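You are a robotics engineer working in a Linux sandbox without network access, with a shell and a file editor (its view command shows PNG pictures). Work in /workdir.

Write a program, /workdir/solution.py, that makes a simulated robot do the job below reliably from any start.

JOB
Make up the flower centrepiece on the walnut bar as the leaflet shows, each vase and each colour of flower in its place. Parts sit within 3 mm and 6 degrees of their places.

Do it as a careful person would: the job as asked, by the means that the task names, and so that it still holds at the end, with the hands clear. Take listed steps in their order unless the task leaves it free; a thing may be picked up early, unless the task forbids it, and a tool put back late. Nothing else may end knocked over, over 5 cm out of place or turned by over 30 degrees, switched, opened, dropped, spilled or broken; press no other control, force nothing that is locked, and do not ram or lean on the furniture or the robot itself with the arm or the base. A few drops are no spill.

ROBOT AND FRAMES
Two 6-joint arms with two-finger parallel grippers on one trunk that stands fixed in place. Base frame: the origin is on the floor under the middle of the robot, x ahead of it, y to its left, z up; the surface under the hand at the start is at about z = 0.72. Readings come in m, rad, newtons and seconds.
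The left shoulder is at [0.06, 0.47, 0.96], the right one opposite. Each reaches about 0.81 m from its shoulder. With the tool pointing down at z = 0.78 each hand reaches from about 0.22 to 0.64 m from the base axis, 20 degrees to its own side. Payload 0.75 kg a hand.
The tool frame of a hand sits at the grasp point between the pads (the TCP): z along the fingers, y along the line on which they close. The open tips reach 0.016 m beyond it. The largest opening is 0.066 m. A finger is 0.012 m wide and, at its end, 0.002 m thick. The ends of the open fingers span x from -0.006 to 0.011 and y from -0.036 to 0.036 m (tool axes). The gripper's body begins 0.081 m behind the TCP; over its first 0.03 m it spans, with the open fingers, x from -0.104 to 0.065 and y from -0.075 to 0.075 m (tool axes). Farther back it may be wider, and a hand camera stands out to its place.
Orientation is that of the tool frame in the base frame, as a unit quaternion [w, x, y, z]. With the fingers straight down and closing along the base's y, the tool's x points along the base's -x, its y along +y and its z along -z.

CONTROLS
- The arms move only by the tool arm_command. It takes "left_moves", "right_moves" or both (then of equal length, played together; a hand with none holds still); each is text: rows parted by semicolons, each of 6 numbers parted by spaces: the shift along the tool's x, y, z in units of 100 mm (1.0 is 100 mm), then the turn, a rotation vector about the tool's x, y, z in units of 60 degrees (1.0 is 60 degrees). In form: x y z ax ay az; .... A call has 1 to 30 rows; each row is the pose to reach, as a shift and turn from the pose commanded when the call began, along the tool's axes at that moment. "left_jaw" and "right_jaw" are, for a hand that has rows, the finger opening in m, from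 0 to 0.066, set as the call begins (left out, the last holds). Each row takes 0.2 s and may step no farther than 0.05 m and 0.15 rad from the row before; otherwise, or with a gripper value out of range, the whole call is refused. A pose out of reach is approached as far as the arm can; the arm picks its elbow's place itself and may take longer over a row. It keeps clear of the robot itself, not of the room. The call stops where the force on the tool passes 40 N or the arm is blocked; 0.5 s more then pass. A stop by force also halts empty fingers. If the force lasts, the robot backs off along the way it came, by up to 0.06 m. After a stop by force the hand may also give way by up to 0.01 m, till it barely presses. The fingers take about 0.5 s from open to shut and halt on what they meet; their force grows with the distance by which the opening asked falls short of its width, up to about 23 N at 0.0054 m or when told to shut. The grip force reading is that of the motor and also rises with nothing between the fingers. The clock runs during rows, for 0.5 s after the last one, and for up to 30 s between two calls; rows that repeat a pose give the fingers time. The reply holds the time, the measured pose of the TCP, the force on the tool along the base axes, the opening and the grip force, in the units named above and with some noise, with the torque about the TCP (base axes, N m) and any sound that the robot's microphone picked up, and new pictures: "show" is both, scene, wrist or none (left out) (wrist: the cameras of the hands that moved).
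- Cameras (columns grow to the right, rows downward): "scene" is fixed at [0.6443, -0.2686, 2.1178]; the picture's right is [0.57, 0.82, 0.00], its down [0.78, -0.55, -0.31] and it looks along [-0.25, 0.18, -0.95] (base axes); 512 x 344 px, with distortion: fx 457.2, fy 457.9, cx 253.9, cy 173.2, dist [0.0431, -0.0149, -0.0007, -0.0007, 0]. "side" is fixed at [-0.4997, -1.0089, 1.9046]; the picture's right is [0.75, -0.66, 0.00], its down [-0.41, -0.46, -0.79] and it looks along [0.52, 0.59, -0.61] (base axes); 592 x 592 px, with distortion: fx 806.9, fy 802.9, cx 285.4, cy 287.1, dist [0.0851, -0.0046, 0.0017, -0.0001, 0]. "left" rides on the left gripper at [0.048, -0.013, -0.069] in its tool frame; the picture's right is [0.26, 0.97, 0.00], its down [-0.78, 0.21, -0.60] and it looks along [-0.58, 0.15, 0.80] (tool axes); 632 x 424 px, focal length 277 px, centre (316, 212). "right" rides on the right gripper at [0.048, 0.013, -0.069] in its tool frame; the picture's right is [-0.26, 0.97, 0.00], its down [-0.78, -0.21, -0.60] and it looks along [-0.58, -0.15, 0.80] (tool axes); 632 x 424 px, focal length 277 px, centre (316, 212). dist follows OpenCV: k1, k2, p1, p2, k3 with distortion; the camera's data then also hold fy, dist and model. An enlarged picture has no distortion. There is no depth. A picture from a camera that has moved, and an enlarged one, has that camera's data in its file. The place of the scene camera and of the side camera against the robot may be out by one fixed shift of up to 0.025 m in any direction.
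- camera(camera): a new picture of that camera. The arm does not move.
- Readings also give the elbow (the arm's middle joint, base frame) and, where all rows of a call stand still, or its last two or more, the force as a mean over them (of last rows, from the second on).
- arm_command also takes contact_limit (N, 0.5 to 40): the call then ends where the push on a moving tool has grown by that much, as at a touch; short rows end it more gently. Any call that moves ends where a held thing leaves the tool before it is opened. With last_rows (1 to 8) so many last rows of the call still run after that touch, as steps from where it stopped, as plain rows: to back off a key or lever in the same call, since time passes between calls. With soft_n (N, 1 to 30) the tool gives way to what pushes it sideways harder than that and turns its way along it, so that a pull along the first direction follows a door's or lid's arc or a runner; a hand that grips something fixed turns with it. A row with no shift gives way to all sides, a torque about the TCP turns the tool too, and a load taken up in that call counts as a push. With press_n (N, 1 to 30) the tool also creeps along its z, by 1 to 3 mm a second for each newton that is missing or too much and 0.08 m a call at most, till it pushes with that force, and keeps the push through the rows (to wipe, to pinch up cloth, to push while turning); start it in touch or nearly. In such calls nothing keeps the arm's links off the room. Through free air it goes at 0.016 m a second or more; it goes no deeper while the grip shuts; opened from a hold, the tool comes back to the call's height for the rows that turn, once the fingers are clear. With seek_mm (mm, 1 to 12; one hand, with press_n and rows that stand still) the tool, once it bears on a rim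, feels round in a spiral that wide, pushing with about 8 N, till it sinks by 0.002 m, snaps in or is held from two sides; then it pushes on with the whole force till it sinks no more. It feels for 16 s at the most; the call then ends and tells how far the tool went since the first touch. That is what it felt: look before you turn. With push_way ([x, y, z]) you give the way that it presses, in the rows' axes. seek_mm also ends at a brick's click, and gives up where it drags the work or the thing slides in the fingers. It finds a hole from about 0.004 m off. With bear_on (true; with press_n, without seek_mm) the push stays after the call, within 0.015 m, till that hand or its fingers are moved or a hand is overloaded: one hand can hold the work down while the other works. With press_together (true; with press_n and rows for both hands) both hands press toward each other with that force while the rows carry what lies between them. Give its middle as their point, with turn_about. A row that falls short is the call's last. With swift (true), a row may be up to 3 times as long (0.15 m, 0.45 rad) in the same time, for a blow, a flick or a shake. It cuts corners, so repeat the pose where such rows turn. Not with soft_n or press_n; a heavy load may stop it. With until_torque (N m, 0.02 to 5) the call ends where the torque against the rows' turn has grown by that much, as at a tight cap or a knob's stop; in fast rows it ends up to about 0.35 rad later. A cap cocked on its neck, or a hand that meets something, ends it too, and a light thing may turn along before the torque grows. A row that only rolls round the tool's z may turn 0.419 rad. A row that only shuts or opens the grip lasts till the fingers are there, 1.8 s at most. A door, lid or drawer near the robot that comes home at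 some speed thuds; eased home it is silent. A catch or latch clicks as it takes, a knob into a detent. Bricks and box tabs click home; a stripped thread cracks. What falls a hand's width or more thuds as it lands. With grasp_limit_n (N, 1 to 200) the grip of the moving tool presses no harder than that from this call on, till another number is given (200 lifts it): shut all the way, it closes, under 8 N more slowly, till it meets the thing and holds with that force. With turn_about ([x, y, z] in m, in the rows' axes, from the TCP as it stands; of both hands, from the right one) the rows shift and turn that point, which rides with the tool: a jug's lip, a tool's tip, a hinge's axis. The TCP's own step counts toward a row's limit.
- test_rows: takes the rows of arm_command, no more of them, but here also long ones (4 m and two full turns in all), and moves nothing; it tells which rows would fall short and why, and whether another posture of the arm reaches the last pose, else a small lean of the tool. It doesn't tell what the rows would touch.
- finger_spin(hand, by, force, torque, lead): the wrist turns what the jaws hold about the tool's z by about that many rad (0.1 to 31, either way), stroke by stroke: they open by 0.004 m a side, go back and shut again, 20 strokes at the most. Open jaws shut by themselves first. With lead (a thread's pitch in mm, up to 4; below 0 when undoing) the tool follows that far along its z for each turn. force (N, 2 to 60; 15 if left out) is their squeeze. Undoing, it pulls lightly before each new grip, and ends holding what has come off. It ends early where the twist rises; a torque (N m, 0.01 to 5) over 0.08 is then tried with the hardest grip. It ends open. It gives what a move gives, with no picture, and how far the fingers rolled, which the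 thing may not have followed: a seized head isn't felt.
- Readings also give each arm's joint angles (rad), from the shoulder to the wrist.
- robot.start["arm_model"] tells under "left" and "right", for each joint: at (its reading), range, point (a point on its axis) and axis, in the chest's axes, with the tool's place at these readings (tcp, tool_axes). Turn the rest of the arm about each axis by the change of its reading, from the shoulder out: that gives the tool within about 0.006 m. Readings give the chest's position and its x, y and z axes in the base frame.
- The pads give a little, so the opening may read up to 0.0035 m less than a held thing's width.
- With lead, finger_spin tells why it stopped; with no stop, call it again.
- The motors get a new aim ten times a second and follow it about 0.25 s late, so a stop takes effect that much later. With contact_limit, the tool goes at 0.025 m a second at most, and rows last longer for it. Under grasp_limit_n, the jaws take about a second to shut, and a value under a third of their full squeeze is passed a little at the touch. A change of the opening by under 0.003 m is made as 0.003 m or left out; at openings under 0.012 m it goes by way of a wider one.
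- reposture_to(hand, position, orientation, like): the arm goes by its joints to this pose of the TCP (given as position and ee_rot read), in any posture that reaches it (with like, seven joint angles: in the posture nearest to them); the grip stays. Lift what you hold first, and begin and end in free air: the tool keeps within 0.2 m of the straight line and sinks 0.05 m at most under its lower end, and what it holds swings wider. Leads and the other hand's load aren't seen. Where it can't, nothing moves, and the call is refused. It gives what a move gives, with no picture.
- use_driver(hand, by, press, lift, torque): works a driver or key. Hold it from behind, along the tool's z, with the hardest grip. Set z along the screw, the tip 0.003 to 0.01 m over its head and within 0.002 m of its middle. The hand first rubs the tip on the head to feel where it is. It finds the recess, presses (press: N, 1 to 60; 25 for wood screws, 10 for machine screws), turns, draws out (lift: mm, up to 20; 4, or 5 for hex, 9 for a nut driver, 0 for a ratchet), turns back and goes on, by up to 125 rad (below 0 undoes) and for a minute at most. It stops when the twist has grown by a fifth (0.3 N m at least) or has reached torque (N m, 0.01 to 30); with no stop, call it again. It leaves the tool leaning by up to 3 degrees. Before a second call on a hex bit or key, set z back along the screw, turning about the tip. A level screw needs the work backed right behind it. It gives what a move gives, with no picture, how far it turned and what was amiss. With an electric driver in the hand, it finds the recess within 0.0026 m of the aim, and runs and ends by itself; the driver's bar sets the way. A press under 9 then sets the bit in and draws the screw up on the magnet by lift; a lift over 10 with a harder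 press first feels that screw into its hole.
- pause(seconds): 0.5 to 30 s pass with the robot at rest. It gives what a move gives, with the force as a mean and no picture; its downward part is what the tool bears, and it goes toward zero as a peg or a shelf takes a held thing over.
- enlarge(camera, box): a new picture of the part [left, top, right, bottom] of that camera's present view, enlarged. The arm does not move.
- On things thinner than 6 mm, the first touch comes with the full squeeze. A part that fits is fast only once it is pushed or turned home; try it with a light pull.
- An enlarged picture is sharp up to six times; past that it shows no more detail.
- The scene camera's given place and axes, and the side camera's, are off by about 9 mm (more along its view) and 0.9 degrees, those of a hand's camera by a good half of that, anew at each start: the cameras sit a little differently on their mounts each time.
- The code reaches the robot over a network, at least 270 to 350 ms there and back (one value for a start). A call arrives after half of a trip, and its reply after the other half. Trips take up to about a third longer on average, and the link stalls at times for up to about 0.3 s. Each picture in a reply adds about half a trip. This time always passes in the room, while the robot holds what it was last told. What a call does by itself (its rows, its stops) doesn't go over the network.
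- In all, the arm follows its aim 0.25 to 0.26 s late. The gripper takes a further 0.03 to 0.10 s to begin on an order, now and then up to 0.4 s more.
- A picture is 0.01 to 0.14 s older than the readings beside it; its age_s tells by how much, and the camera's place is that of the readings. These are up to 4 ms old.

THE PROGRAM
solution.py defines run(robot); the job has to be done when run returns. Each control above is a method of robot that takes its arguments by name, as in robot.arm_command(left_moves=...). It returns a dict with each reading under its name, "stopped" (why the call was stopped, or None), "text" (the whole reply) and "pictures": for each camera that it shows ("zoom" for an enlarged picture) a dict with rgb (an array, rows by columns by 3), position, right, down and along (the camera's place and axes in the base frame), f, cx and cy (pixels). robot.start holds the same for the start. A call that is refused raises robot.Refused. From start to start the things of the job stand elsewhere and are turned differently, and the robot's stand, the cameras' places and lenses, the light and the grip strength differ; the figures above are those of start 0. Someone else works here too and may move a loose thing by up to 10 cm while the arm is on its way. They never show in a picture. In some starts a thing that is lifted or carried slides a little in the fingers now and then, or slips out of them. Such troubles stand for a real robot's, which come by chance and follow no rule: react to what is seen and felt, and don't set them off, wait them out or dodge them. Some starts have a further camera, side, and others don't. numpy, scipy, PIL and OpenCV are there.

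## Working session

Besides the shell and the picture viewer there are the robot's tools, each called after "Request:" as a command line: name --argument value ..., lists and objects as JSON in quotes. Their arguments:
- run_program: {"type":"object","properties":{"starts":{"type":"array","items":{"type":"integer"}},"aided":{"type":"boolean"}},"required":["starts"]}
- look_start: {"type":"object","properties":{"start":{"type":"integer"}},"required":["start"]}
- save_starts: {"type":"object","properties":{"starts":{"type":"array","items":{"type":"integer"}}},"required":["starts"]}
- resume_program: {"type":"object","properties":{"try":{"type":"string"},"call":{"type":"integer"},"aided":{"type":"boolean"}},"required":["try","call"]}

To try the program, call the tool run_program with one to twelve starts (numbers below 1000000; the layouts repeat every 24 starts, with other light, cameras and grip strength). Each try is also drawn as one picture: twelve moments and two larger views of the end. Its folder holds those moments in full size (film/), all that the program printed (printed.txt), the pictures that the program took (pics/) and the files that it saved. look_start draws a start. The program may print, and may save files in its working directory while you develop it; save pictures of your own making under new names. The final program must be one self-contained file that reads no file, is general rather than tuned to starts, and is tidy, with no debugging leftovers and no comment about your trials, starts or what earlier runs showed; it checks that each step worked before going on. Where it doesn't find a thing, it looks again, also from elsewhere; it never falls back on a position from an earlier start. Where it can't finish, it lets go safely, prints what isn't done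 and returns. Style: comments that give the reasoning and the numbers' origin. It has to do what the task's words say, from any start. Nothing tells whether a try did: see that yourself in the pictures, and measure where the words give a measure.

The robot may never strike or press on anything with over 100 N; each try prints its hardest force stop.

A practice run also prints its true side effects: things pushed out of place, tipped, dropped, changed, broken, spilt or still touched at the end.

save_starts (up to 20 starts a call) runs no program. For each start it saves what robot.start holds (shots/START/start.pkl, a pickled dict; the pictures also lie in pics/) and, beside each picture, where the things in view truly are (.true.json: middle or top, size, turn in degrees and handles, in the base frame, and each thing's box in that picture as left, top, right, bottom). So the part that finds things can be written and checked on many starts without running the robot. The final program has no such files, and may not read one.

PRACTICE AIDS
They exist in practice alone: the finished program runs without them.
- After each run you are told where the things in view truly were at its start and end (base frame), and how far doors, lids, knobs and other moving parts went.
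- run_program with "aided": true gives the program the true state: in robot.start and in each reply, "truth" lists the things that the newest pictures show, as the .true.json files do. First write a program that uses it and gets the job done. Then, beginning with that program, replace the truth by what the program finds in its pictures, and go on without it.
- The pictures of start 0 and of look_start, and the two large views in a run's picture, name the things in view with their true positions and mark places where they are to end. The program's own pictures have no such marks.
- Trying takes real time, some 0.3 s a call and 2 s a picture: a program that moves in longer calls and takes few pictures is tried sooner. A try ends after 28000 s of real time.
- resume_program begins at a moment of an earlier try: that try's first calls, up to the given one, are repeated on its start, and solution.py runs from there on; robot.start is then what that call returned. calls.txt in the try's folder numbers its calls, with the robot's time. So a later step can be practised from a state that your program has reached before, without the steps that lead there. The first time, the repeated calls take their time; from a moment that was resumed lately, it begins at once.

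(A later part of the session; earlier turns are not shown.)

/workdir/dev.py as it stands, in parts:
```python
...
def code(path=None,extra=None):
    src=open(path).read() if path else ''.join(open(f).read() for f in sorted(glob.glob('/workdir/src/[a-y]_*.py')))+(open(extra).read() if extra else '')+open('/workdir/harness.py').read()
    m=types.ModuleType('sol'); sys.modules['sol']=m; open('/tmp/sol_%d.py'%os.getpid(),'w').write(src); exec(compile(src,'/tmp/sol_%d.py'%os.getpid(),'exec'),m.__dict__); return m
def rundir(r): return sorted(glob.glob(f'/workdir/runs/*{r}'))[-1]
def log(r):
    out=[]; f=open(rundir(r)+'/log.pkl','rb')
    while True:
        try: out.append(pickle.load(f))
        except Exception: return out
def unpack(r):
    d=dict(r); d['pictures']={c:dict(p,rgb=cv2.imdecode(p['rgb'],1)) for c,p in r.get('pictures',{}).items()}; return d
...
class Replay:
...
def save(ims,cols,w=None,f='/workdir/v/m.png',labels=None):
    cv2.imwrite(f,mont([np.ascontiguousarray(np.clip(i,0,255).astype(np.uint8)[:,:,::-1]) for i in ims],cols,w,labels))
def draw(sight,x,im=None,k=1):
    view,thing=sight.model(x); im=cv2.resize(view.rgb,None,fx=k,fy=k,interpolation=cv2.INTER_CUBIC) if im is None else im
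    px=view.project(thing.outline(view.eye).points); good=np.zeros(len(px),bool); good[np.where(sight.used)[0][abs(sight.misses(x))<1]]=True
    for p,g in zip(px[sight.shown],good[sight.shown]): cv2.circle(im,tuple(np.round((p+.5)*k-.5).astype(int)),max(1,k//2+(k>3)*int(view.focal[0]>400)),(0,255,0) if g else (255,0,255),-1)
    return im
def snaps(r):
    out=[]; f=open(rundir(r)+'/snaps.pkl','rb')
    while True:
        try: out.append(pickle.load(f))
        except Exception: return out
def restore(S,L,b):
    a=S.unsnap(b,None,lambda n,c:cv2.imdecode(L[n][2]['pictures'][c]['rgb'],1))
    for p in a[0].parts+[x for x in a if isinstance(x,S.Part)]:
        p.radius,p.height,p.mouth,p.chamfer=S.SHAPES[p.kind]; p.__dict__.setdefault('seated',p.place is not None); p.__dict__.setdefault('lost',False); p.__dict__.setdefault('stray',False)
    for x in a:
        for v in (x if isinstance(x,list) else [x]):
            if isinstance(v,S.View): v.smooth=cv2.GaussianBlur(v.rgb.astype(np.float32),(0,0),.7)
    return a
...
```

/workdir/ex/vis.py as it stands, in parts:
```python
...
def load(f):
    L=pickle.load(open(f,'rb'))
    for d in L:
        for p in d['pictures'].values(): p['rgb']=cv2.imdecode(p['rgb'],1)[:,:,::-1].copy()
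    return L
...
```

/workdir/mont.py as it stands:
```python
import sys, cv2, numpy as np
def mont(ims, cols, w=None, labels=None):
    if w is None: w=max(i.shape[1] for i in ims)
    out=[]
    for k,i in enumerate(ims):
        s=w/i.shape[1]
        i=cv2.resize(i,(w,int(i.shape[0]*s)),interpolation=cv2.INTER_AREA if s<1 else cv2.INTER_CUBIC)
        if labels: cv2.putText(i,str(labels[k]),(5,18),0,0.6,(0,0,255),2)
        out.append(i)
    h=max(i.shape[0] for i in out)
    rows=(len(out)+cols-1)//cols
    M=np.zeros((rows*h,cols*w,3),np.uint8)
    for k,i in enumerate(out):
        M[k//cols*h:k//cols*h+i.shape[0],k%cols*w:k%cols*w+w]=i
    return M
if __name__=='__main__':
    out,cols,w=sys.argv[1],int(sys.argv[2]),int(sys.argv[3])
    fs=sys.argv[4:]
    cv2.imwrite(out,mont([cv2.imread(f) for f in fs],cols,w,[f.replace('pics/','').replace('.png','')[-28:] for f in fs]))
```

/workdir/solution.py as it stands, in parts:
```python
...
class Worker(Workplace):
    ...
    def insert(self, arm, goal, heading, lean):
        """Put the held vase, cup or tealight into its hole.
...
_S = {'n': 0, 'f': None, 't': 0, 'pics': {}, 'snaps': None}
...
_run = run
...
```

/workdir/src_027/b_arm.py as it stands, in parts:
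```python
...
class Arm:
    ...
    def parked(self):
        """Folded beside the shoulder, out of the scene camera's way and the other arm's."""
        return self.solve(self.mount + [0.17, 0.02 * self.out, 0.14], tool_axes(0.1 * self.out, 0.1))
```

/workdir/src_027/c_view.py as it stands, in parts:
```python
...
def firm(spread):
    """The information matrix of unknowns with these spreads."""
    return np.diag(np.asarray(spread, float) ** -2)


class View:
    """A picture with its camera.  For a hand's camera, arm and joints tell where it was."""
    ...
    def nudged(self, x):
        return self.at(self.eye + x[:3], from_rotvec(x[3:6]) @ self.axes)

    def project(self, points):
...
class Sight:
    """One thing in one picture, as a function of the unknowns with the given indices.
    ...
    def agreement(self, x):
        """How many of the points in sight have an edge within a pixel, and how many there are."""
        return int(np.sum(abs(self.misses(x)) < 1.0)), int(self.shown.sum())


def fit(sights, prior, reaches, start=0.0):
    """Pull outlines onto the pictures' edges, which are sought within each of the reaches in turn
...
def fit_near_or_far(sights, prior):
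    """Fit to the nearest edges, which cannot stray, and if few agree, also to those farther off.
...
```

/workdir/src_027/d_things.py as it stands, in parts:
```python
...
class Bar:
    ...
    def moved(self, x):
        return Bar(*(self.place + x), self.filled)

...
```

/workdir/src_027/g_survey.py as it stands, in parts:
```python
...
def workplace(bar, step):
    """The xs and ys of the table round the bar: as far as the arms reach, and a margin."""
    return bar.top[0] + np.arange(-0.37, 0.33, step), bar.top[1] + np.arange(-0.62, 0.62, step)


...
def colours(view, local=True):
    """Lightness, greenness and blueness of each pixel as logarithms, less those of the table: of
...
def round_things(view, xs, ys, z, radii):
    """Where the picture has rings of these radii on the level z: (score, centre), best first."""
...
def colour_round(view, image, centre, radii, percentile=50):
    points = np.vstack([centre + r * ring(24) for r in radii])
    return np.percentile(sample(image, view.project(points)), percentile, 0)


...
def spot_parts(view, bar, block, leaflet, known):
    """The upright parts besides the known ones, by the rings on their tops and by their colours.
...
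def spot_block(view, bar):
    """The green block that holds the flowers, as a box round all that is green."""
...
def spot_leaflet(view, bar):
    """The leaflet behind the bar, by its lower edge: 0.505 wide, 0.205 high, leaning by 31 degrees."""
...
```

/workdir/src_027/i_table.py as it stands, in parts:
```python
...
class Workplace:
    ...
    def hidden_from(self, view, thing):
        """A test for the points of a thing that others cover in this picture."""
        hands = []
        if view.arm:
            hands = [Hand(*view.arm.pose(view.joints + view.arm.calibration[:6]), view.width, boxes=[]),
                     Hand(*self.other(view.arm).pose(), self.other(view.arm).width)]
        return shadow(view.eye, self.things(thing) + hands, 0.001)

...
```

```bash
cd /workdir; cat runs/027_start44/printed.txt; cat > ex/rp.py <<'E'
import sys,time,resource,faulthandler; sys.path.insert(0,'/workdir')
from dev import *
faulthandler.enable()
r=sys.argv[1]; S=code(rundir(r)+'/solution.py'); L=log(r); print(len(L))
R=Replay(L,S); t=time.time()
S._S['f']=open('/tmp/notes_rp.txt','w')
try: S._run(R)
except Halt:
    import traceback; print(''.join(traceback.format_exc().splitlines(True)[-12:]))
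print(R.i,time.time()-t,resource.getrusage(0).ru_maxrss/1e3,'MB')
E
OMP_NUM_THREADS=1 timeout 550 python3 ex/rp.py 027_start44; tail -2 /tmp/notes_rp.txt
```

```text
127
  File "/tmp/sol_8327.py", line 1980, in survey
    view = self.camera.overview(self.bar, points)
  File "/tmp/sol_8327.py", line 1029, in overview
    tile, inside = self.look(cells[::3][(covers @ weight).argmax()], 0.42).plan(xs, ys, TABLE)
                   ~~~~~~~~~^^^^^^^^^^^^^^^^^^^^^^^^^^^^^^^^^^^^^^^^^^^^^^
  File "/tmp/sol_8327.py", line 989, in look
    return View(self.robot.enlarge(camera="scene", box=box)["pictures"]["zoom"]).nudged(self.correction)
                ~~~~~~~~~~~~~~~~~~^^^^^^^^^^^^^^^^^^^^^^^^^
  File "/workdir/dev.py", line 21, in call
    if s.i>=s.upto or s.i+1>=len(s.L): raise Halt()
                                       ^^^^^^^^^^^^
dev.Halt

126 30.09802484512329 451.208 MB
[120 0s] way right 0.7800 0.0277
[123 0s] find_bar 543 545 [ 0.1 -0.3  0.3]
```

```bash
cd /workdir; python3 ex/sum.py 027_start65 4000; python3 ex/sum.py 027_start40 4000;  python3 ex/sum.py 027_start43 4000
```

```text
start65 <hunt short None@85> <stray short [ 0.547 -0.371  0.788] [ 0.71 -0.37 -0.6 ] 0.2000@89> <stray short [ 0.372 -0.324  0.803] [-0.06  0.09  0.99] 0.3319@94> ta1 <hunt short None@141> <stray short [ 0.545 -0.372  0.795] [-0.59  0.31  0.75] 0.4214@145> <stray short [ 0.372 -0.328  0.802] [0.   0.03 1.  ] 0.3755@150> {tall is not where it was@153} <hunt short None@163> <stray short [ 0.543 -0.369  0.791] [ 0.69 -0.39 -0.61] 0.2983@167> <stray short [ 0.385 -0.333  0.794] [ 0.18 -0.16  0.97] 0.3273@172> <stray short [ 0.419 -0.29   0.802] [-0.03  0.08 -1.  ] 0.4174@177> {tall is not where it was@181} <hunt tall None@191> <stray tall [0.558 0.237 0.772] [-0.  0.  1.] 0.8201@195>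 <hunt short None@195> <stray short [ 0.546 -0.359  0.802] [-0.73  0.2   0.65] 0.5503@200> <stray short [ 0.379 -0.334  0.799] [ 0.11 -0.11  0.99] 0.3056@205> <stray short [ 0.398 -0.275  0.802] [-0. -0.  1.] 0.3390@210> ta3 <hunt short None@270> <stray short [ 0.541 -0.368  0.792] [ 0.7  -0.37 -0.61] 0.2279@274> <stray short [ 0.372 -0.33   0.801] [ 0.02 -0.08  1.  ] 0.3606@279> <stray short [ 0.454 -0.3    0.858] [ 0.71 -0.66 -0.26] 0.5608@284> > <hunt short None@326> <stray short [ 0.549 -0.373  0.796] [-0.04 -0.06  1.  ] 0.5956@331> <stray short [ 0.372 -0.33   0.8  ] [ 0.05 -0.08  1.  ] 0.3258@337> <stray short [ 0.416 -0.288  0.793] [-0.19  0.24 -0.95] 0.3990@342> ta5 <hunt short None@392> <stray short [ 0.536 -0.364  0.798] [ 0.7  -0.38 -0.61] 0.2734@396> <stray short [ 0.377 -0.317  0.802] [0.02 0.08 1.  ] 0.3550@401> sh0 <hunt short None@449> <stray short [ 0.557 -0.361  0.796] [ 0.54 -0.67  0.51] 0.6119@454> <stray short [ 0.369 -0.331  0.801] [0. 0. 1.] 0.3898@460> {fingers did not close on the short@472} <hunt short None@483> <stray short [ 0.548 -0.371  0.792] [-0.63  0.47  0.62] 0.1989@487> <stray short [ 0.384 -0.333  0.802] [0.25 0.01 0.97] 0.3272@492> R@509 sh2 <hunt short None@548> <stray short [ 0.55  -0.367  0.798] [-0.56  0.42  0.71] 0.2172@552> <stray short [ 0.376 -0.32   0.802] [-0.01 -0.02  1.  ] 0.3857@557> > <hunt short None@586> <stray short [ 0.541 -0.361  0.777] [-0.83  0.56  0.02] 0.4304@590> <stray short [ 0.371 -0.326  0.8  ] [-0.03  0.    1.  ] 0.3917@595> R@613 sh4 <hunt short None@645> <stray short [ 0.522 -0.343  0.854] [ 0.51 -0.78 -0.35] 0.5196@649> <stray short [ 0.368 -0.331  0.801] [0.04 0.08 1.  ] 0.3648@654> <stray short [ 0.412 -0.278  0.796] [-0.02  0.09  1.  ] 0.3388@659> {no short is to be seen@661} <hunt short None@669> <stray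 short [ 0.542 -0.367  0.772] [ 0.83 -0.55 -0.  ] 0.5222@673> <stray short [ 0.37  -0.333  0.782] [0.56 0.83 0.06] 0.3115@679> <stray short [ 0.394 -0.277  0.819] [0.01 0.02 1.  ] 0.3670@684> {no short is to be seen@686} <hunt short None@694> <stray short [ 0.526 -0.36   0.785] [ 0.81 -0.45 -0.37] 0.2803@698> <stray short [ 0.37  -0.326  0.802] [-0.14  0.05  0.99] 0.3496@703> <stray short [ 0.395 -0.28   0.818] [-0.04 -0.11  0.99] 0.4518@708> > sh6 cu7 cu8 <bar moved 87 161 [-1.2  0.4 11.3]@861> {bar is not to be seen@861} <bar moved 92 161 [-1.1  0.4 10.7]@864> {bar is not to be seen@864} <bar moved 89 161 [-1.2  0.4 11.1]@867> {bar is not to be seen@867} <bar moved 87 161 [-1.2  0.4 11. ]@870> {bar is not to be seen@870} <bar moved 90 161 [-1.2  0.4 10.9]@873> {bar is not to be seen@873} <bar moved 89 161 [-1.2  0.5 11.2]@876> {bar is not to be seen@876} <bar moved 89 161 [-1.2  0.5 11.1]@879> {bar is not to be seen@879} <bar moved 90 161 [-1.1  0.4 10.8]@882> {bar is not to be seen@882} <bar moved 89 161 [-1.2  0.5 11.1]@885> {bar is not to be seen@885} <bar moved 90 161 [-1.2  0.4 10.9]@888> {bar is not to be seen@888} <bar moved 88 161 [-1.2  0.5 11.3]@891> {bar is not to be seen@891} <bar moved 91 161 [-1.2  0.4 10.9]@894> {bar is not to be seen@894} <bar moved 89 161 [-1.1  0.4 10.8]@897> {bar is not to be seen@897} 
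   TRUTH 16 ca7:110/0 ch6:164/3 ch6:195/3 ch6:222/3 ch6:227/3 ch6:246/3 ch9:173/3 ch9:230/3 | 2645s sim, 2593 real

   TRUTH 16 ca7:110/0 ch6:164/3 ch6:195/3 ch6:222/3 ch6:227/3 ch6:246/3 ch9:173/3 ch9:230/3
start40 ta1 ta3 > R@207 ta5 R@259 sh0 R@307 sh2 > {short cannot be made out in the fingers@379} R@393 sh4 > sh6 {cup is not where it was@497} cu7 cu8 cu9 te7 te8 te9 {bar is not where it was@736} {tealight is not where it was@744} <hunt tealight None@753> <gone tealight 9@778> <stray tealight [ 0.471 -0.168  0.775] [ 0.44 -0.46 -0.77] 0.4026@783> <stray tealight [ 0.509 -0.254  0.744] [-0.73  0.02 -0.68] 0.3471@790> <stray tealight [ 0.414 -0.127  0.76 ] [-0.68 -0.12 -0.73] 0.4016@795> fl3 3.2d fl1 2.7d R@910 fl5 2.9d H fl0 3.3d R@1014 fl6 3.4d fl2 4.0d fl4 2.7d <inspect@1128> <gone tealight 9@1178> 3.5d 2.6d 4.3d 3.6d 2.9d 2.8d 5.4d 5.5d <gone cup 9@1262> <hunt cup None@1274> <gone cup 9@1300> <stray cup [ 0.459 -0.165  0.777] [0.13 0.03 0.99] 0.3533@1304> <hunt tealight None@1304> <gone tealight 9@1328> <stray tealight [ 0.464 -0.171  0.758] [ 0.03 -0.71 -0.71] 0.3871@1332> fl6 8.7d (-4.1 0.6 0.3 8.6 -1.5 0.9@1373) {X@1373} fl6 4.9d {X@1476} fl6 3.1d <inspect@1519> <gone tealight 9@1569> 4.0d 2.8d 7.4d (3.2 1.9 -0.2 -5.3 -5.2 0.8@1597) 3.5d 3.1d 3.0d 2.9d <gone cup 9@1645> <hunt cup None@1656> <gone cup 9@1682> <stray cup [ 0.462 -0.165  0.777] [0.15 0.02 0.99] 0.4033@1686> <hunt tealight None@1686> <gone tealight 9@1710> <stray tealight [ 0.462 -0.172  0.76 ] [-0.02 -0.49 -0.87] 0.3542@1714> {right arm stopped: out of reach@1730} {right arm stopped: out of reach@1746} R@1771 fl2 8.6d (-0.7 5 -0.2 3.4 -7.9 0.8@1842) {X@1842} fl2 1.7d {X@1886} fl2 9.0d (-4 2.3 0.8 8.3 -3.6 0.8@1925) {X@1925} R@1953 H {fingers did not close on the flower@1971} R@1990 H R@2002 {no way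 to bring a flower to socket 2@2002} {no way to bring a flower to socket 2@2013} {no way to bring a flower to socket 2@2020} {no way to bring a flower to socket 2@2027} {no way to bring a flower to socket 2@2034} {no way to bring a flower to socket 2@2041} {no way to bring a flower to socket 2@2048} 
   TRUTH 16 ca9:32/0 ch0:5/5 ch1:6/3 ch3:5/8 ch4:6/3 ch5:4/4 ch6:6/3 ch9:442/76 | 4572s sim, 3501 real

   TRUTH 16 ca9:32/0 ch0:5/5 ch1:6/3 ch3:5/8 ch4:6/3 ch5:4/4 ch6:6/3 ch9:442/76
start43 ta1 R@151 ta3 > ta5 sh0 sh2 R@338 > R@373 sh4 > sh6 cu7 cu8 cu9 te7 te8x2@689 > te9 (-2.4 2 3.8 -8.2 2.7 0.7@775) {tealight does not sit right@775} {fingers did not close on the tealight@790} R@809 te9 fl3 2.7d R@910 fl1 8.3d (3.2 2.5 0.5 -7.7 -3.1 0.9@932) {X@932} R@954 fl1 2.8d {stem missed the vase@1011} R@1023 R@1029 R@1035 R@1041 fl5 <gone flower 5@1086> {X@1086} <hunt flower red@1098> <gone flower 5@1122> <stray flower [ 0.594 -0.225  0.728] [-0.06  0.99  0.11] 0.3886@1126> H R@1175 fl0 7.8d (-2.6 3.5 0.1 1.2 -7.7 1@1199) {X@1199} fl0 3.1d R@1263 fl6 1.4d R@1315 fl2 2.7d {right arm stopped: out of reach@1361} R@1379 fl4 8.2d (-2 -4.2 0.1 4.7 6.7 1@1495) {X@1495} {fingers did not close on the flower@1520} R@1547 {stem missed the vase@1568} fl4 {right arm cannot follow the line@1692} {right arm cannot follow the line@1710} {no clear way for the right arm@1720} {no clear way for the right arm@1727} {no clear way for the right arm@1734} {no way to bring a flower to socket 4@1741} {no way to bring a flower to socket 4@1748} {no way to bring a flower to socket 4@1755} {no way to bring a flower to socket 4@1762} 
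   TRUTH 16 ch0:5/9 ch1:5/4 ch2:5/3 ch3:5/5 ch5:67/97 ch6:379/7 ch6:6/9 | 3903s sim, 3222 real
```

```bash
cd /workdir; cat ex/h3.py; cat > ex/k1.py <<'E'
import sys; sys.path.insert(0,'/workdir')
from dev import *
S=code(); d,place,cal,corr=pickle.load(open(rundir(sys.argv[1])+'/ov.pkl','rb'))
v=S.View.__new__(S.View); v.__dict__=d; v.smooth=cv2.GaussianBlur(v.rgb.astype(np.float32),(0,0),.7)
bar=S.Bar(*place); block=S.spot_block(v,bar); leaf=S.spot_leaflet(v,bar)
P=S.spot_parts(v,bar,block,leaf,[]); im=v.rgb.copy()
for p in P: cv2.circle(im,tuple(np.round(v.project(p.top)).astype(int)),3,(255,0,255),-1); print(p.kind,p.colour,p.foot.round(3))
xs,ys=S.workplace(bar,.001); image=S.colours(v)
for score,c in S.round_things(v,xs,ys,S.TABLE+.09,(.009,.0128))[:14]:
    print('%.2f'%score,c.round(3),S.colour_round(v,image,c,np.arange(.002,.013,.002),[10,90]).round(2).tolist())
save([im],1,1240)
E
python3 ex/k1.py 027_start65
```

```text
import sys; sys.path.insert(0,'/workdir')
import dev,numpy as np,cv2,pickle,glob,collections,json
S=dev.code(); F={}; ims=[]; lab=[]
for f in sorted(glob.glob('/workdir/runs/*/ov.pkl')): F[f.split('start')[1].split('/')[0]]=f
S.missing0=S.missing
for n,f in F.items():
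    d,b,cal,_=pickle.load(open(f,'rb')); v=S.View.__new__(S.View); v.__dict__=d; v.smooth=cv2.GaussianBlur(v.rgb.astype(np.float32),(0,0),.7)
    bar=S.Bar(*b); bl,lf=S.spot_block(v,bar),S.spot_leaflet(v,bar)
    S.missing=lambda p:S.missing0([])
    P=S.spot_parts(v,bar,bl,lf,[]); c=collections.Counter(p.colour or p.kind for p in P)
    if dict(c)!={'tall':3,'short':4,'cup':3,'tealight':3,'red':3,'yellow':2,'white':2} or not lf:
        print(n,dict(c),lf and lf.middle); im=v.rgb.copy()
        for p in P: cv2.putText(im,(p.colour or p.kind)[:2],tuple((v.project(p.top)+[12,-12]).astype(int)),0,.8,(255,0,255),2)
        ims.append(im); lab.append(n)
if ims: dev.save(ims,2,800,labels=lab)
print(len(F))
flower red [ 0.375 -0.352  0.728]
flower red [ 0.469 -0.414  0.728]
flower red [ 0.548 -0.397  0.728]
flower white [ 0.406 -0.303  0.728]
tall None [0.404 0.363 0.72 ]
tall None [0.533 0.393 0.72 ]
flower white [ 0.516 -0.445  0.728]
short None [0.493 0.238 0.72 ]
tall None [0.44  0.252 0.72 ]
short None [0.374 0.229 0.72 ]
short None [0.456 0.303 0.72 ]
flower yellow [ 0.422 -0.383  0.728]
flower yellow [ 0.453 -0.335  0.728]
tealight None [0.294 0.037 0.72 ]
tealight None [0.299 0.209 0.72 ]
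cup None [ 0.288 -0.042  0.72 ]
tealight None [0.361 0.319 0.72 ]
cup None [ 0.291 -0.195  0.72 ]
cup None [0.383 0.004 0.72 ]
0.95 [0.404 0.37  0.81 ] [[-0.78, 0.17, 0.46], [0.25, 0.38, 0.64]]
0.95 [0.535 0.4   0.81 ] [[-0.94, 0.08, 0.08], [0.23, 0.15, 0.4]]
0.93 [0.492 0.233 0.81 ] [[-1.0, 0.58, 0.85], [0.11, 2.23, 2.57]]
0.93 [0.441 0.258 0.81 ] [[-0.77, 0.08, 0.13], [0.34, 0.15, 0.42]]
0.92 [0.375 0.224 0.81 ] [[-1.13, 0.55, 0.78], [0.04, 2.15, 2.45]]
0.91 [0.559 0.243 0.81 ] [[-0.74, 0.09, 0.17], [0.34, 0.15, 0.42]]
0.88 [0.456 0.298 0.81 ] [[-1.19, 0.31, 0.59], [0.19, 2.13, 2.42]]
0.76 [ 0.549 -0.199  0.81 ] [[-1.7, -0.19, -0.47], [-0.71, -0.07, 0.0]]
0.74 [ 0.542 -0.152  0.81 ] [[-1.63, -0.16, -0.45], [-0.83, -0.02, 0.07]]
0.74 [ 0.54  -0.099  0.81 ] [[-1.74, -0.15, -0.43], [-0.69, -0.02, 0.05]]
0.70 [ 0.537 -0.051  0.81 ] [[-1.74, -0.16, -0.46], [-0.71, -0.03, 0.04]]
0.69 [0.521 0.097 0.81 ] [[-2.04, -0.23, -0.5], [-0.81, -0.02, -0.02]]
0.68 [ 0.532 -0.002  0.81 ] [[-1.78, -0.18, -0.44], [-0.75, -0.02, -0.07]]
0.68 [0.476 0.04  0.81 ] [[-0.53, -0.05, -0.08], [-0.37, 0.02, 0.07]]
```

View /workdir/v/m.png

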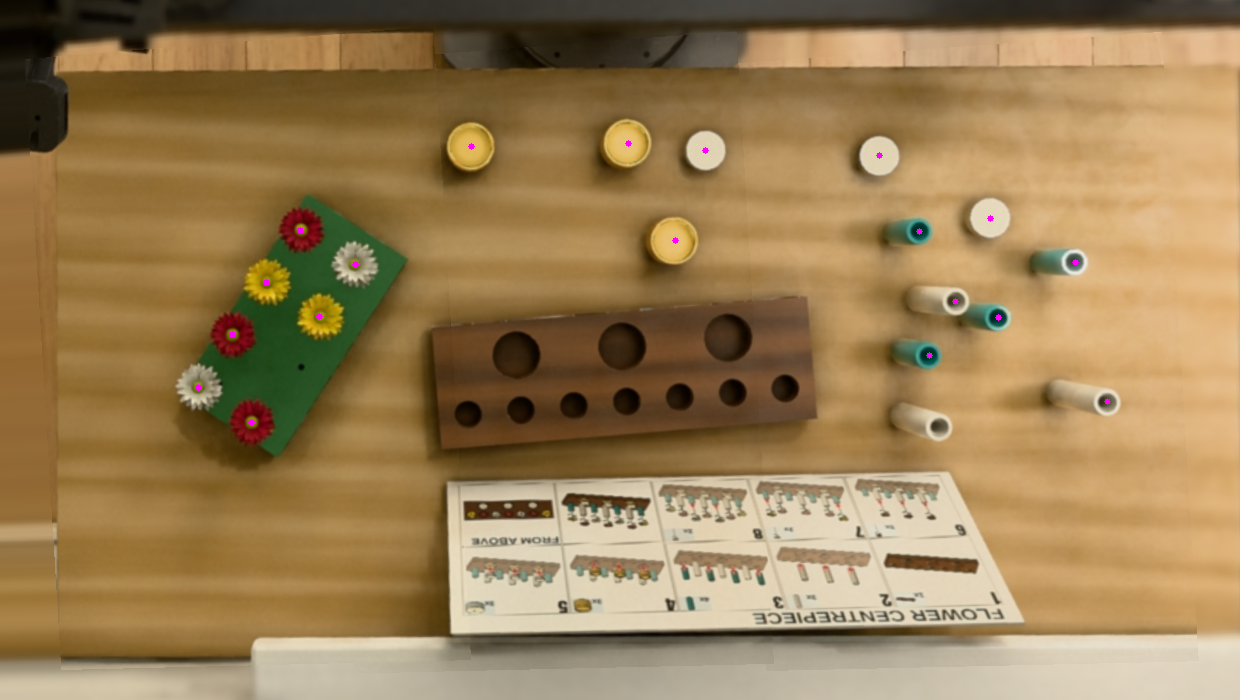

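```bash
cd /workdir; grep -n "find_bar\|bar moved" runs/027_start65/notes.txt | awk '{print $1,$3,$4,$5,$6,$7,$8,$9}' | sed -n '1,40p' | tr '\n' ';'; echo; cat > ex/k2.py <<'E'
import sys; sys.path.insert(0,'/workdir')
from dev import *
S=code(); r=sys.argv[1]; n=int(sys.argv[2]); L=log(r); sn=[s for s in snaps(r) if s[0]<n and s[1] in('measure','advance')][-1]
job=restore(S,L,sn[2])[0]
print(L[n][0]); view=S.View(unpack(L[n][2])['pictures']['zoom']).nudged(job.camera.correction)
for a in job.arms: a.joints=a.parked()-a.calibration[:6]
bar=job.bar
sight=S.Sight(lambda x:(view,bar.moved(x)),range(3),job.hidden_from(view,bar))
print(S.fit_near_or_far([sight],S.firm([.005,.005,.02]))[:3]); 
x,_=S.fit([sight],S.firm([.005,.005,.02]),S.NEAR); print(sight.agreement(x),x)
save([draw(sight,x,k=3)],1,1300)
E
python3 ex/k2.py 027_start65 859; for r in runs/027_*; do echo $r $(grep "find_bar" $r/notes.txt | awk '{printf "%.2f ", $4/$5}' | tr ' ' '\n' | sort -n | head -3 | tr '\n' ' '); done
```

```text
25:[44 find_bar 346 427 [ 0.1 -0.1 0.1];62:[77 find_bar 344 427 [-0. -0. -0.] ;109:[133 find_bar 328 399 [-0. -0.4 -1.3] ;131:[155 find_bar 324 399 [-0. -0.4 -1.2] ;159:[183 find_bar 326 399 [-0. -0.4 -1.3] ;222:[262 find_bar 294 374 [-0.6 -0.2 -0.2] ;262:[319 find_bar 296 374 [-0.6 -0.2 -0.3] ;315:[384 find_bar 269 343 [ 0.4 -0.1 -0.5];362:[441 find_bar 243 318 [-0.4 -0.3 -4.2] ;390:[475 find_bar 245 318 [-0.4 -0.3 -4.2] ;449:[540 find_bar 219 287 [ 0.4 -1.6 -1.6];483:[579 find_bar 220 287 [ 0.4 -1.6 -1.5];540:[638 find_bar 187 259 [ 0.7 -0.1 -0.3];563:[662 find_bar 188 259 [ 0.7 -0.1 -0.3];586:[687 find_bar 187 259 [ 0.7 -0.1 -0.1];629:[737 find_bar 185 259 [ 0.7 -0.1 -0.1];662:[780 find_bar 168 239 [-0. -0.3 0. ];700:[821 find_bar 129 201 [-0.5 -1.1 -4.8] ;735:[859 find_bar 92 159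 [ 0.4 -0.2 0.9];737:[861 NB bar moved 87 161 [-1.2 0.4;739:[862 find_bar 89 161 [-1.2 0.5 11.4] ;741:[864 NB bar moved 92 161 [-1.1 0.4;743:[865 find_bar 89 161 [-1.1 0.4 10.9] ;745:[867 NB bar moved 89 161 [-1.2 0.4;747:[868 find_bar 93 161 [-1.1 0.4 10.8] ;749:[870 NB bar moved 87 161 [-1.2 0.4;751:[871 find_bar 91 161 [-1.2 0.4 10.8] ;753:[873 NB bar moved 90 161 [-1.2 0.4;755:[874 find_bar 92 161 [-1.1 0.5 11. ];757:[876 NB bar moved 89 161 [-1.2 0.5;759:[877 find_bar 90 161 [-1.1 0.4 10.9] ;761:[879 NB bar moved 89 161 [-1.2 0.5;763:[880 find_bar 88 161 [-1.2 0.4 11.2] ;765:[882 NB bar moved 90 161 [-1.1 0.4;767:[883 find_bar 91 161 [-1.1 0.5 10.7] ;769:[885 NB bar moved 89 161 [-1.2 0.5;771:[886 find_bar 88 161 [-1.2 0.5 11.1] ;773:[888 NB bar moved 90 161 [-1.2 0.4;775:[889 find_bar 89 161 [-1.2 0.4 11. ];777:[891 NB bar moved 88 161 [-1.2 0.5;
enlarge
(np.int64(92), np.int64(159), array([ 0.0004, -0.0002,  0.0009]))
(92, 159) [ 0.0004 -0.0002  0.0009]
runs/027_start33 0.88 0.88 0.89
runs/027_start40 0.96 0.96 0.96
runs/027_start42 0.93 0.94 0.94
runs/027_start43 0.98 0.98 0.98
runs/027_start44 0.99 1.00 1.00
runs/027_start45 0.92 0.92 0.92
runs/027_start47 0.81 0.82 0.82
runs/027_start49 0.79 0.80 0.81
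runs/027_start62 0.98 0.98 0.98
runs/027_start63 0.98 0.98 0.99
runs/027_start65 0.55 0.55 0.55
runs/027_start70 0.99 0.99 1.00
```

View /workdir/v/m.png

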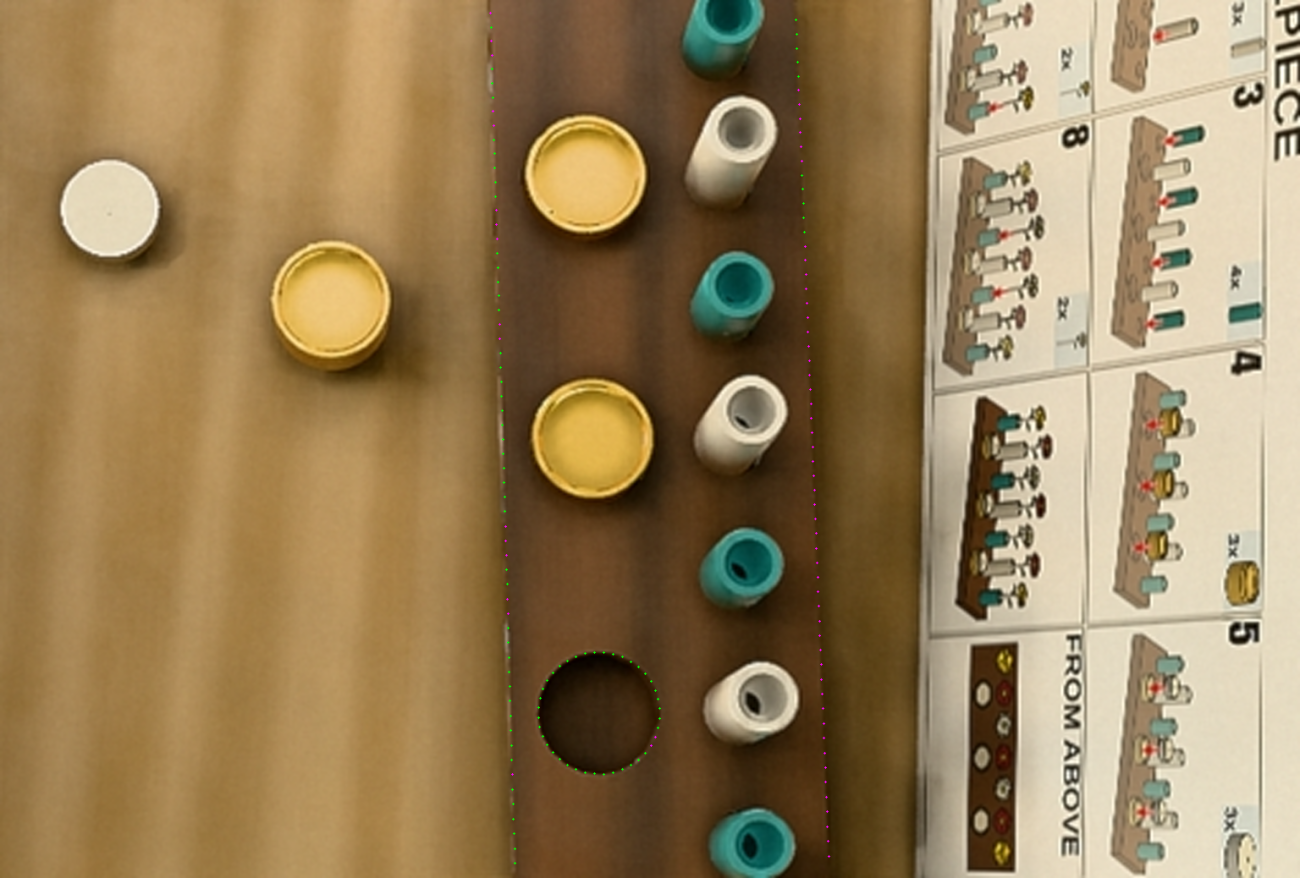

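```bash
cd /workdir; awk -F'[][ ]' '$2>=690 && $2<=745' runs/027_start40/notes.txt | grep -v "] way" | cut -c1-170; cat > ex/k3.py <<'E'
import sys; sys.path.insert(0,'/workdir')
from dev import *
r=sys.argv[1]; L=log(r); a,b=int(sys.argv[2]),int(sys.argv[3]); ims=[]; lab=[]; only=sys.argv[4] if len(sys.argv)>4 else ''
for n in range(a,b+1):
    name,k,rep=L[n]
    if os.environ.get('T'): print(n,name,{x:(len(v.split(';')) if 'moves' in x else v) for x,v in k.items() if x not in('box','like','orientation')},rep.get('left_grip_width'),rep.get('right_grip_width'),rep.get('left_position'),rep.get('right_position'),rep.get('stopped'))
    for c,p in unpack(rep)['pictures'].items():
        if only in c: ims.append(p['rgb']); lab.append('%d %s'%(n,c))
if ims: save(ims,int(os.environ.get('C',3)),int(os.environ.get('W',520)),labels=lab)
E
T=1 python3 ex/k3.py 027_start40 722 736
```

```text
[690 1686s] home [-1.9 -0.   6.1] [4.2 0.1]
[691 1690s] slid [ 3.7 -0.3 -5.3] [4.2 0.2]
[694 1693s] align 123 215 [-0.1 -0.1 -0.7] [[-0.3, -0.0, 0.8], [0.3, 0.1, 0.1]]
[694 1693s] measure tealight [[36, 37], [17, 18]] [-0.1 -0.1 -0.2 -1.9  2.6] 0.96 0.007
[694 1693s] seen [ 3.8 -0.3 -5.6] [4.  0.2]
[694 1693s] inserted tealight 8 0
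[699 1702s] align 328 389 [ 0.4 -0.5 -0.1] [[0.1, 0.5, 0.4], [-0.2, -0.3, 0.6]]
[699 1702s] measure tealight [[35, 51], [48, 51]] [-0.1  0.3 -0.1  3.1 -5.9] 0.81 0.005
[699 1702s] END tealight 8 [-0.4 -0.1 -0.1] [0.4 0.1] 0.8137
[703 1718s] find_bar 214 216 [ 0.1 -0.3 -0.9]
[706 1718s] survey False 20 {'white': 2, 'red': 3, 'yellow': 2, 'tealight': 1}
[706 1718s] === plan tealight None 9 free 0.8337 direct 0.6434 relay 0
[706 1718s] watch right 0.5819 0.1700 [-1.4643 56.    ]
[709 1733s] measure tealight [[67, 77]] [-0.1 -0.6  0.5  0.1 -0.5] 0.87 0.002
[709 1733s] locate [-0.1 -0.6  0.5] 0.8701
[709 1733s] take tealight ('right', 0.0158, 40) 112.0000 0.6731
[711 1738s] measure tealight [[62, 78]] [-1.1  2.7 -0.3  5.5 -4.5] 0.79 0.010
[711 1738s] locate [-1.2  1.7 -0.3] 0.7949
[715 1745s] shut [-0.3 -1.4  0.3] 0.0364
[716 1747s] === plan tealight None 9 held 0.8337 direct 0.7502 relay 0
[717 1754s] watch left 0.3096 0.2100 [-195.1022   28.    ]
[723 1766s] align 221 341 [ 0.9 -0.8 -0.4] [[0.3, -0.2, 0.3], [-0.6, 0.4, 0.6]]
[723 1766s] measure tealight [[42, 61], [40, 48]] [  0.6  -0.8   1.2 -19.2   8.2] 0.75 0.006
[723 1766s] measure tealight [[46, 66], [36, 43]] [ -1.3  -0.8   1.1 -16.3   6.4] 0.75 0.007
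[723 1766s] insert tealight 9 right 0.0700 [ 0.5   0.64  1.63  0.91  0.68 -1.54]
[727 1772s] align 201 294 [ 0.2 -0.4 -4. ] [[0.3, 0.2, 0.0], [-0.4, -0.1, 0.4]]
[727 1772s] measure tealight [[51, 59], [39, 45]] [-0.  -0.3  0.4  8.4 -2.6] 0.87 0.006
[727 1772s] home [-1.5 -0.5  5.8] [4.  0.6]
[728 1777s] slid [ 1.   1.1 -5.7] [5.  0.5]
[731 1780s] align 145 263 [-0.2  0.5 -0.7] [[0.2, -0.5, -0.2], [-0.2, 0.3, 0.3]]
[731 1780s] measure tealight [[34, 35], [19, 21]] [ 0.2  1.2 -0.4 10.3 -6.3] 0.95 0.006
[731 1780s] seen [ 1.8  1.9 -6. ] [ 5.3 -0.2]
[731 1780s] inserted tealight 9 0
[736 1788s] align 129 365 [-2.5 -2.1  3.1] [[0.9, 1.6, 1.2], [-0.0, -0.9, -0.0]]
[736 1788s] SETBACK the bar is not where it was
[740 1803s] find_bar 210 213 [ -3.   -5.2 -10.2]
[742 1803s] survey False 20 {'white': 2, 'red': 3, 'yellow': 2}
[742 1803s] === plan tealight None 9 free 0.8336 direct 0.8330 relay 0
[742 1803s] watch right 0.9504 0.1700 [ 1.6101 46.    ]
[744 1814s] measure tealight [[12, 51]] [-0.5  0.1  0.  -6.2  1.3] 0.24 0.024
[744 1814s] SETBACK the tealight is not where it was
722 pause {'seconds': 0.5} 0.0654 0.0364 [0.3839, -0.0821, 0.8728] [0.4779, -0.1263, 0.8131] None
723 enlarge {'camera': 'left'} None None None None None
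724 arm_command {'right_moves': 5} 0.0654 0.0364 [0.3838, -0.0826, 0.8727] [0.4783, -0.1258, 0.7968] None
725 arm_command {'right_moves': 1, 'show': 'wrist'} 0.0654 0.0364 [0.3838, -0.0826, 0.8727] [0.4784, -0.1258, 0.7967] None
726 pause {'seconds': 0.5} 0.0654 0.0364 [0.3838, -0.0827, 0.8726] [0.4788, -0.1258, 0.7968] None
727 enlarge {'camera': 'left'} None None None None None
728 arm_command {'right_moves': 16} 0.0654 0.0363 [0.3836, -0.083, 0.8724] [0.4801, -0.123, 0.7851] None
729 arm_command {'right_moves': 1, 'show': 'wrist'} 0.0654 0.0363 [0.3836, -0.083, 0.8724] [0.4801, -0.1226, 0.7852] None
730 pause {'seconds': 0.5} 0.0654 0.0363 [0.3836, -0.0831, 0.8723] [0.4801, -0.122, 0.7856] None
731 enlarge {'camera': 'left'} None None None None None
732 arm_command {'right_jaw': 0.053, 'right_moves': 4} 0.0654 0.0519 [0.3836, -0.0828, 0.8725] [0.4773, -0.1189, 0.7858] None
733 arm_command {'right_moves': 8} 0.0654 0.0533 [0.3836, -0.0828, 0.8724] [0.4748, -0.1515, 0.8296] None
734 arm_command {'right_moves': 1, 'show': 'wrist'} 0.0654 0.0533 [0.3835, -0.0829, 0.8724] [0.4745, -0.1517, 0.8296] None
735 pause {'seconds': 0.5} 0.0654 0.0533 [0.3835, -0.0829, 0.8723] [0.4745, -0.1519, 0.8298] None
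736 enlarge {'camera': 'left'} None None None None None
```

View /workdir/v/m.png

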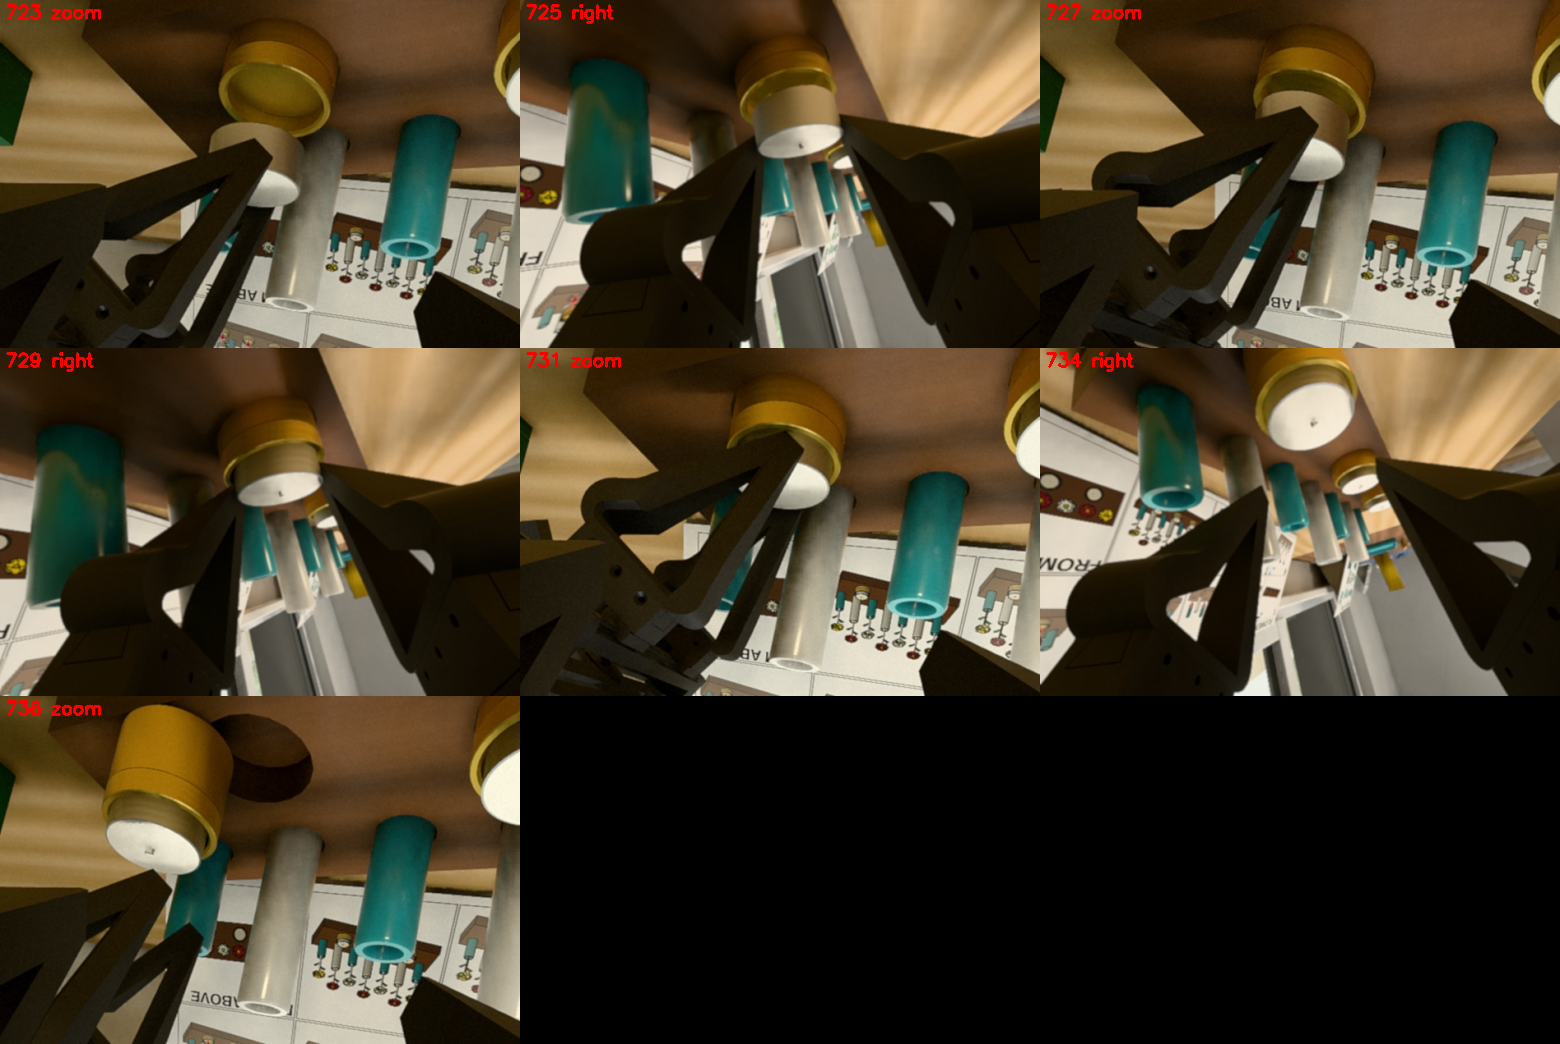

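```bash
cd /workdir
for r in 025 027; do echo == $r; cat runs/${r}_*/notes.txt | grep SETBACK | sed 's/.*SETBACK //; s/[0-9]//g' | sort | uniq -c | sort -rn | head -24; done; grep -H "NB lost\|no longer" runs/02[57]*/notes.txt | cut -c6-120; for r in runs/027_*; do echo -n "$r R=$(grep -c REPLAN $r/notes.txt) "; done
```

```text
== 025
     24 the flower does not sit right
     21 the tealight is not where it was
     21 the bar is not where it was
     10 the tealight would not go in
      9 the bar is not to be seen
      9 no short is to be seen
      6 no flower is to be seen
      3 the left arm stopped: stopped in row  (left hand): the held thing left the tool; the commanded pose is now the measured one
      3 the flower is not where it was
      2 the stem missed the vase
      2 the fingers did not close on the cup
      2 the cup is not where it was
      1 the short would not go in
      1 the cup would not go in
      1 the cup does not sit right
      1 no room for the fingers at the flower
== 027
     32 the flower does not sit right
     23 no way to bring a flower to socket 
     13 the bar is not to be seen
      3 the right arm stopped: out of reach
      3 no clear way for the right arm
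      2 the tall is not where it was
      2 the stem missed the vase
      2 the right hand finds no place to look from
      2 the right arm cannot follow the line
      2 the left arm stopped: stopped in row  (left hand): the held thing left the tool; the commanded pose is now the measured one
      2 the fingers did not close on the flower
      2 the cup is not where it was
      2 no short is to be seen
      1 the tealight is not where it was
      1 the tealight does not sit right
      1 the short cannot be made out in the fingers
      1 the fingers did not close on the tealight
      1 the fingers did not close on the tall
      1 the fingers did not close on the short
      1 the bar is not where it was
      1 no flower is to be seen
025_start24/notes.txt:[2025 4044s] NB lost flower [0.253 0.482 0.96 ] 0.0000
025_start30/notes.txt:[289 704s] NB lost short [0.459 0.249 0.8  ] 0.0000
025_start34/notes.txt:[157 365s] NB lost tall [0.588 0.365 0.819] 0.0000
027_start63/notes.txt:[290 696s] NB lost short [0.512 0.369 0.836] 0.0000
027_start63/notes.txt:[1133 2753s] NB lost flower [0.497 0.279 0.944] 0.0000
runs/027_start33 R=6 runs/027_start40 R=10 runs/027_start42 R=6 runs/027_start43 R=15 runs/027_start44 R=0 runs/027_start45 R=2 runs/027_start47 R=2 runs/027_start49 R=12 runs/027_start62 R=4 runs/027_start63 R=5 runs/027_start65 R=2 runs/027_start70 R=10 
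```

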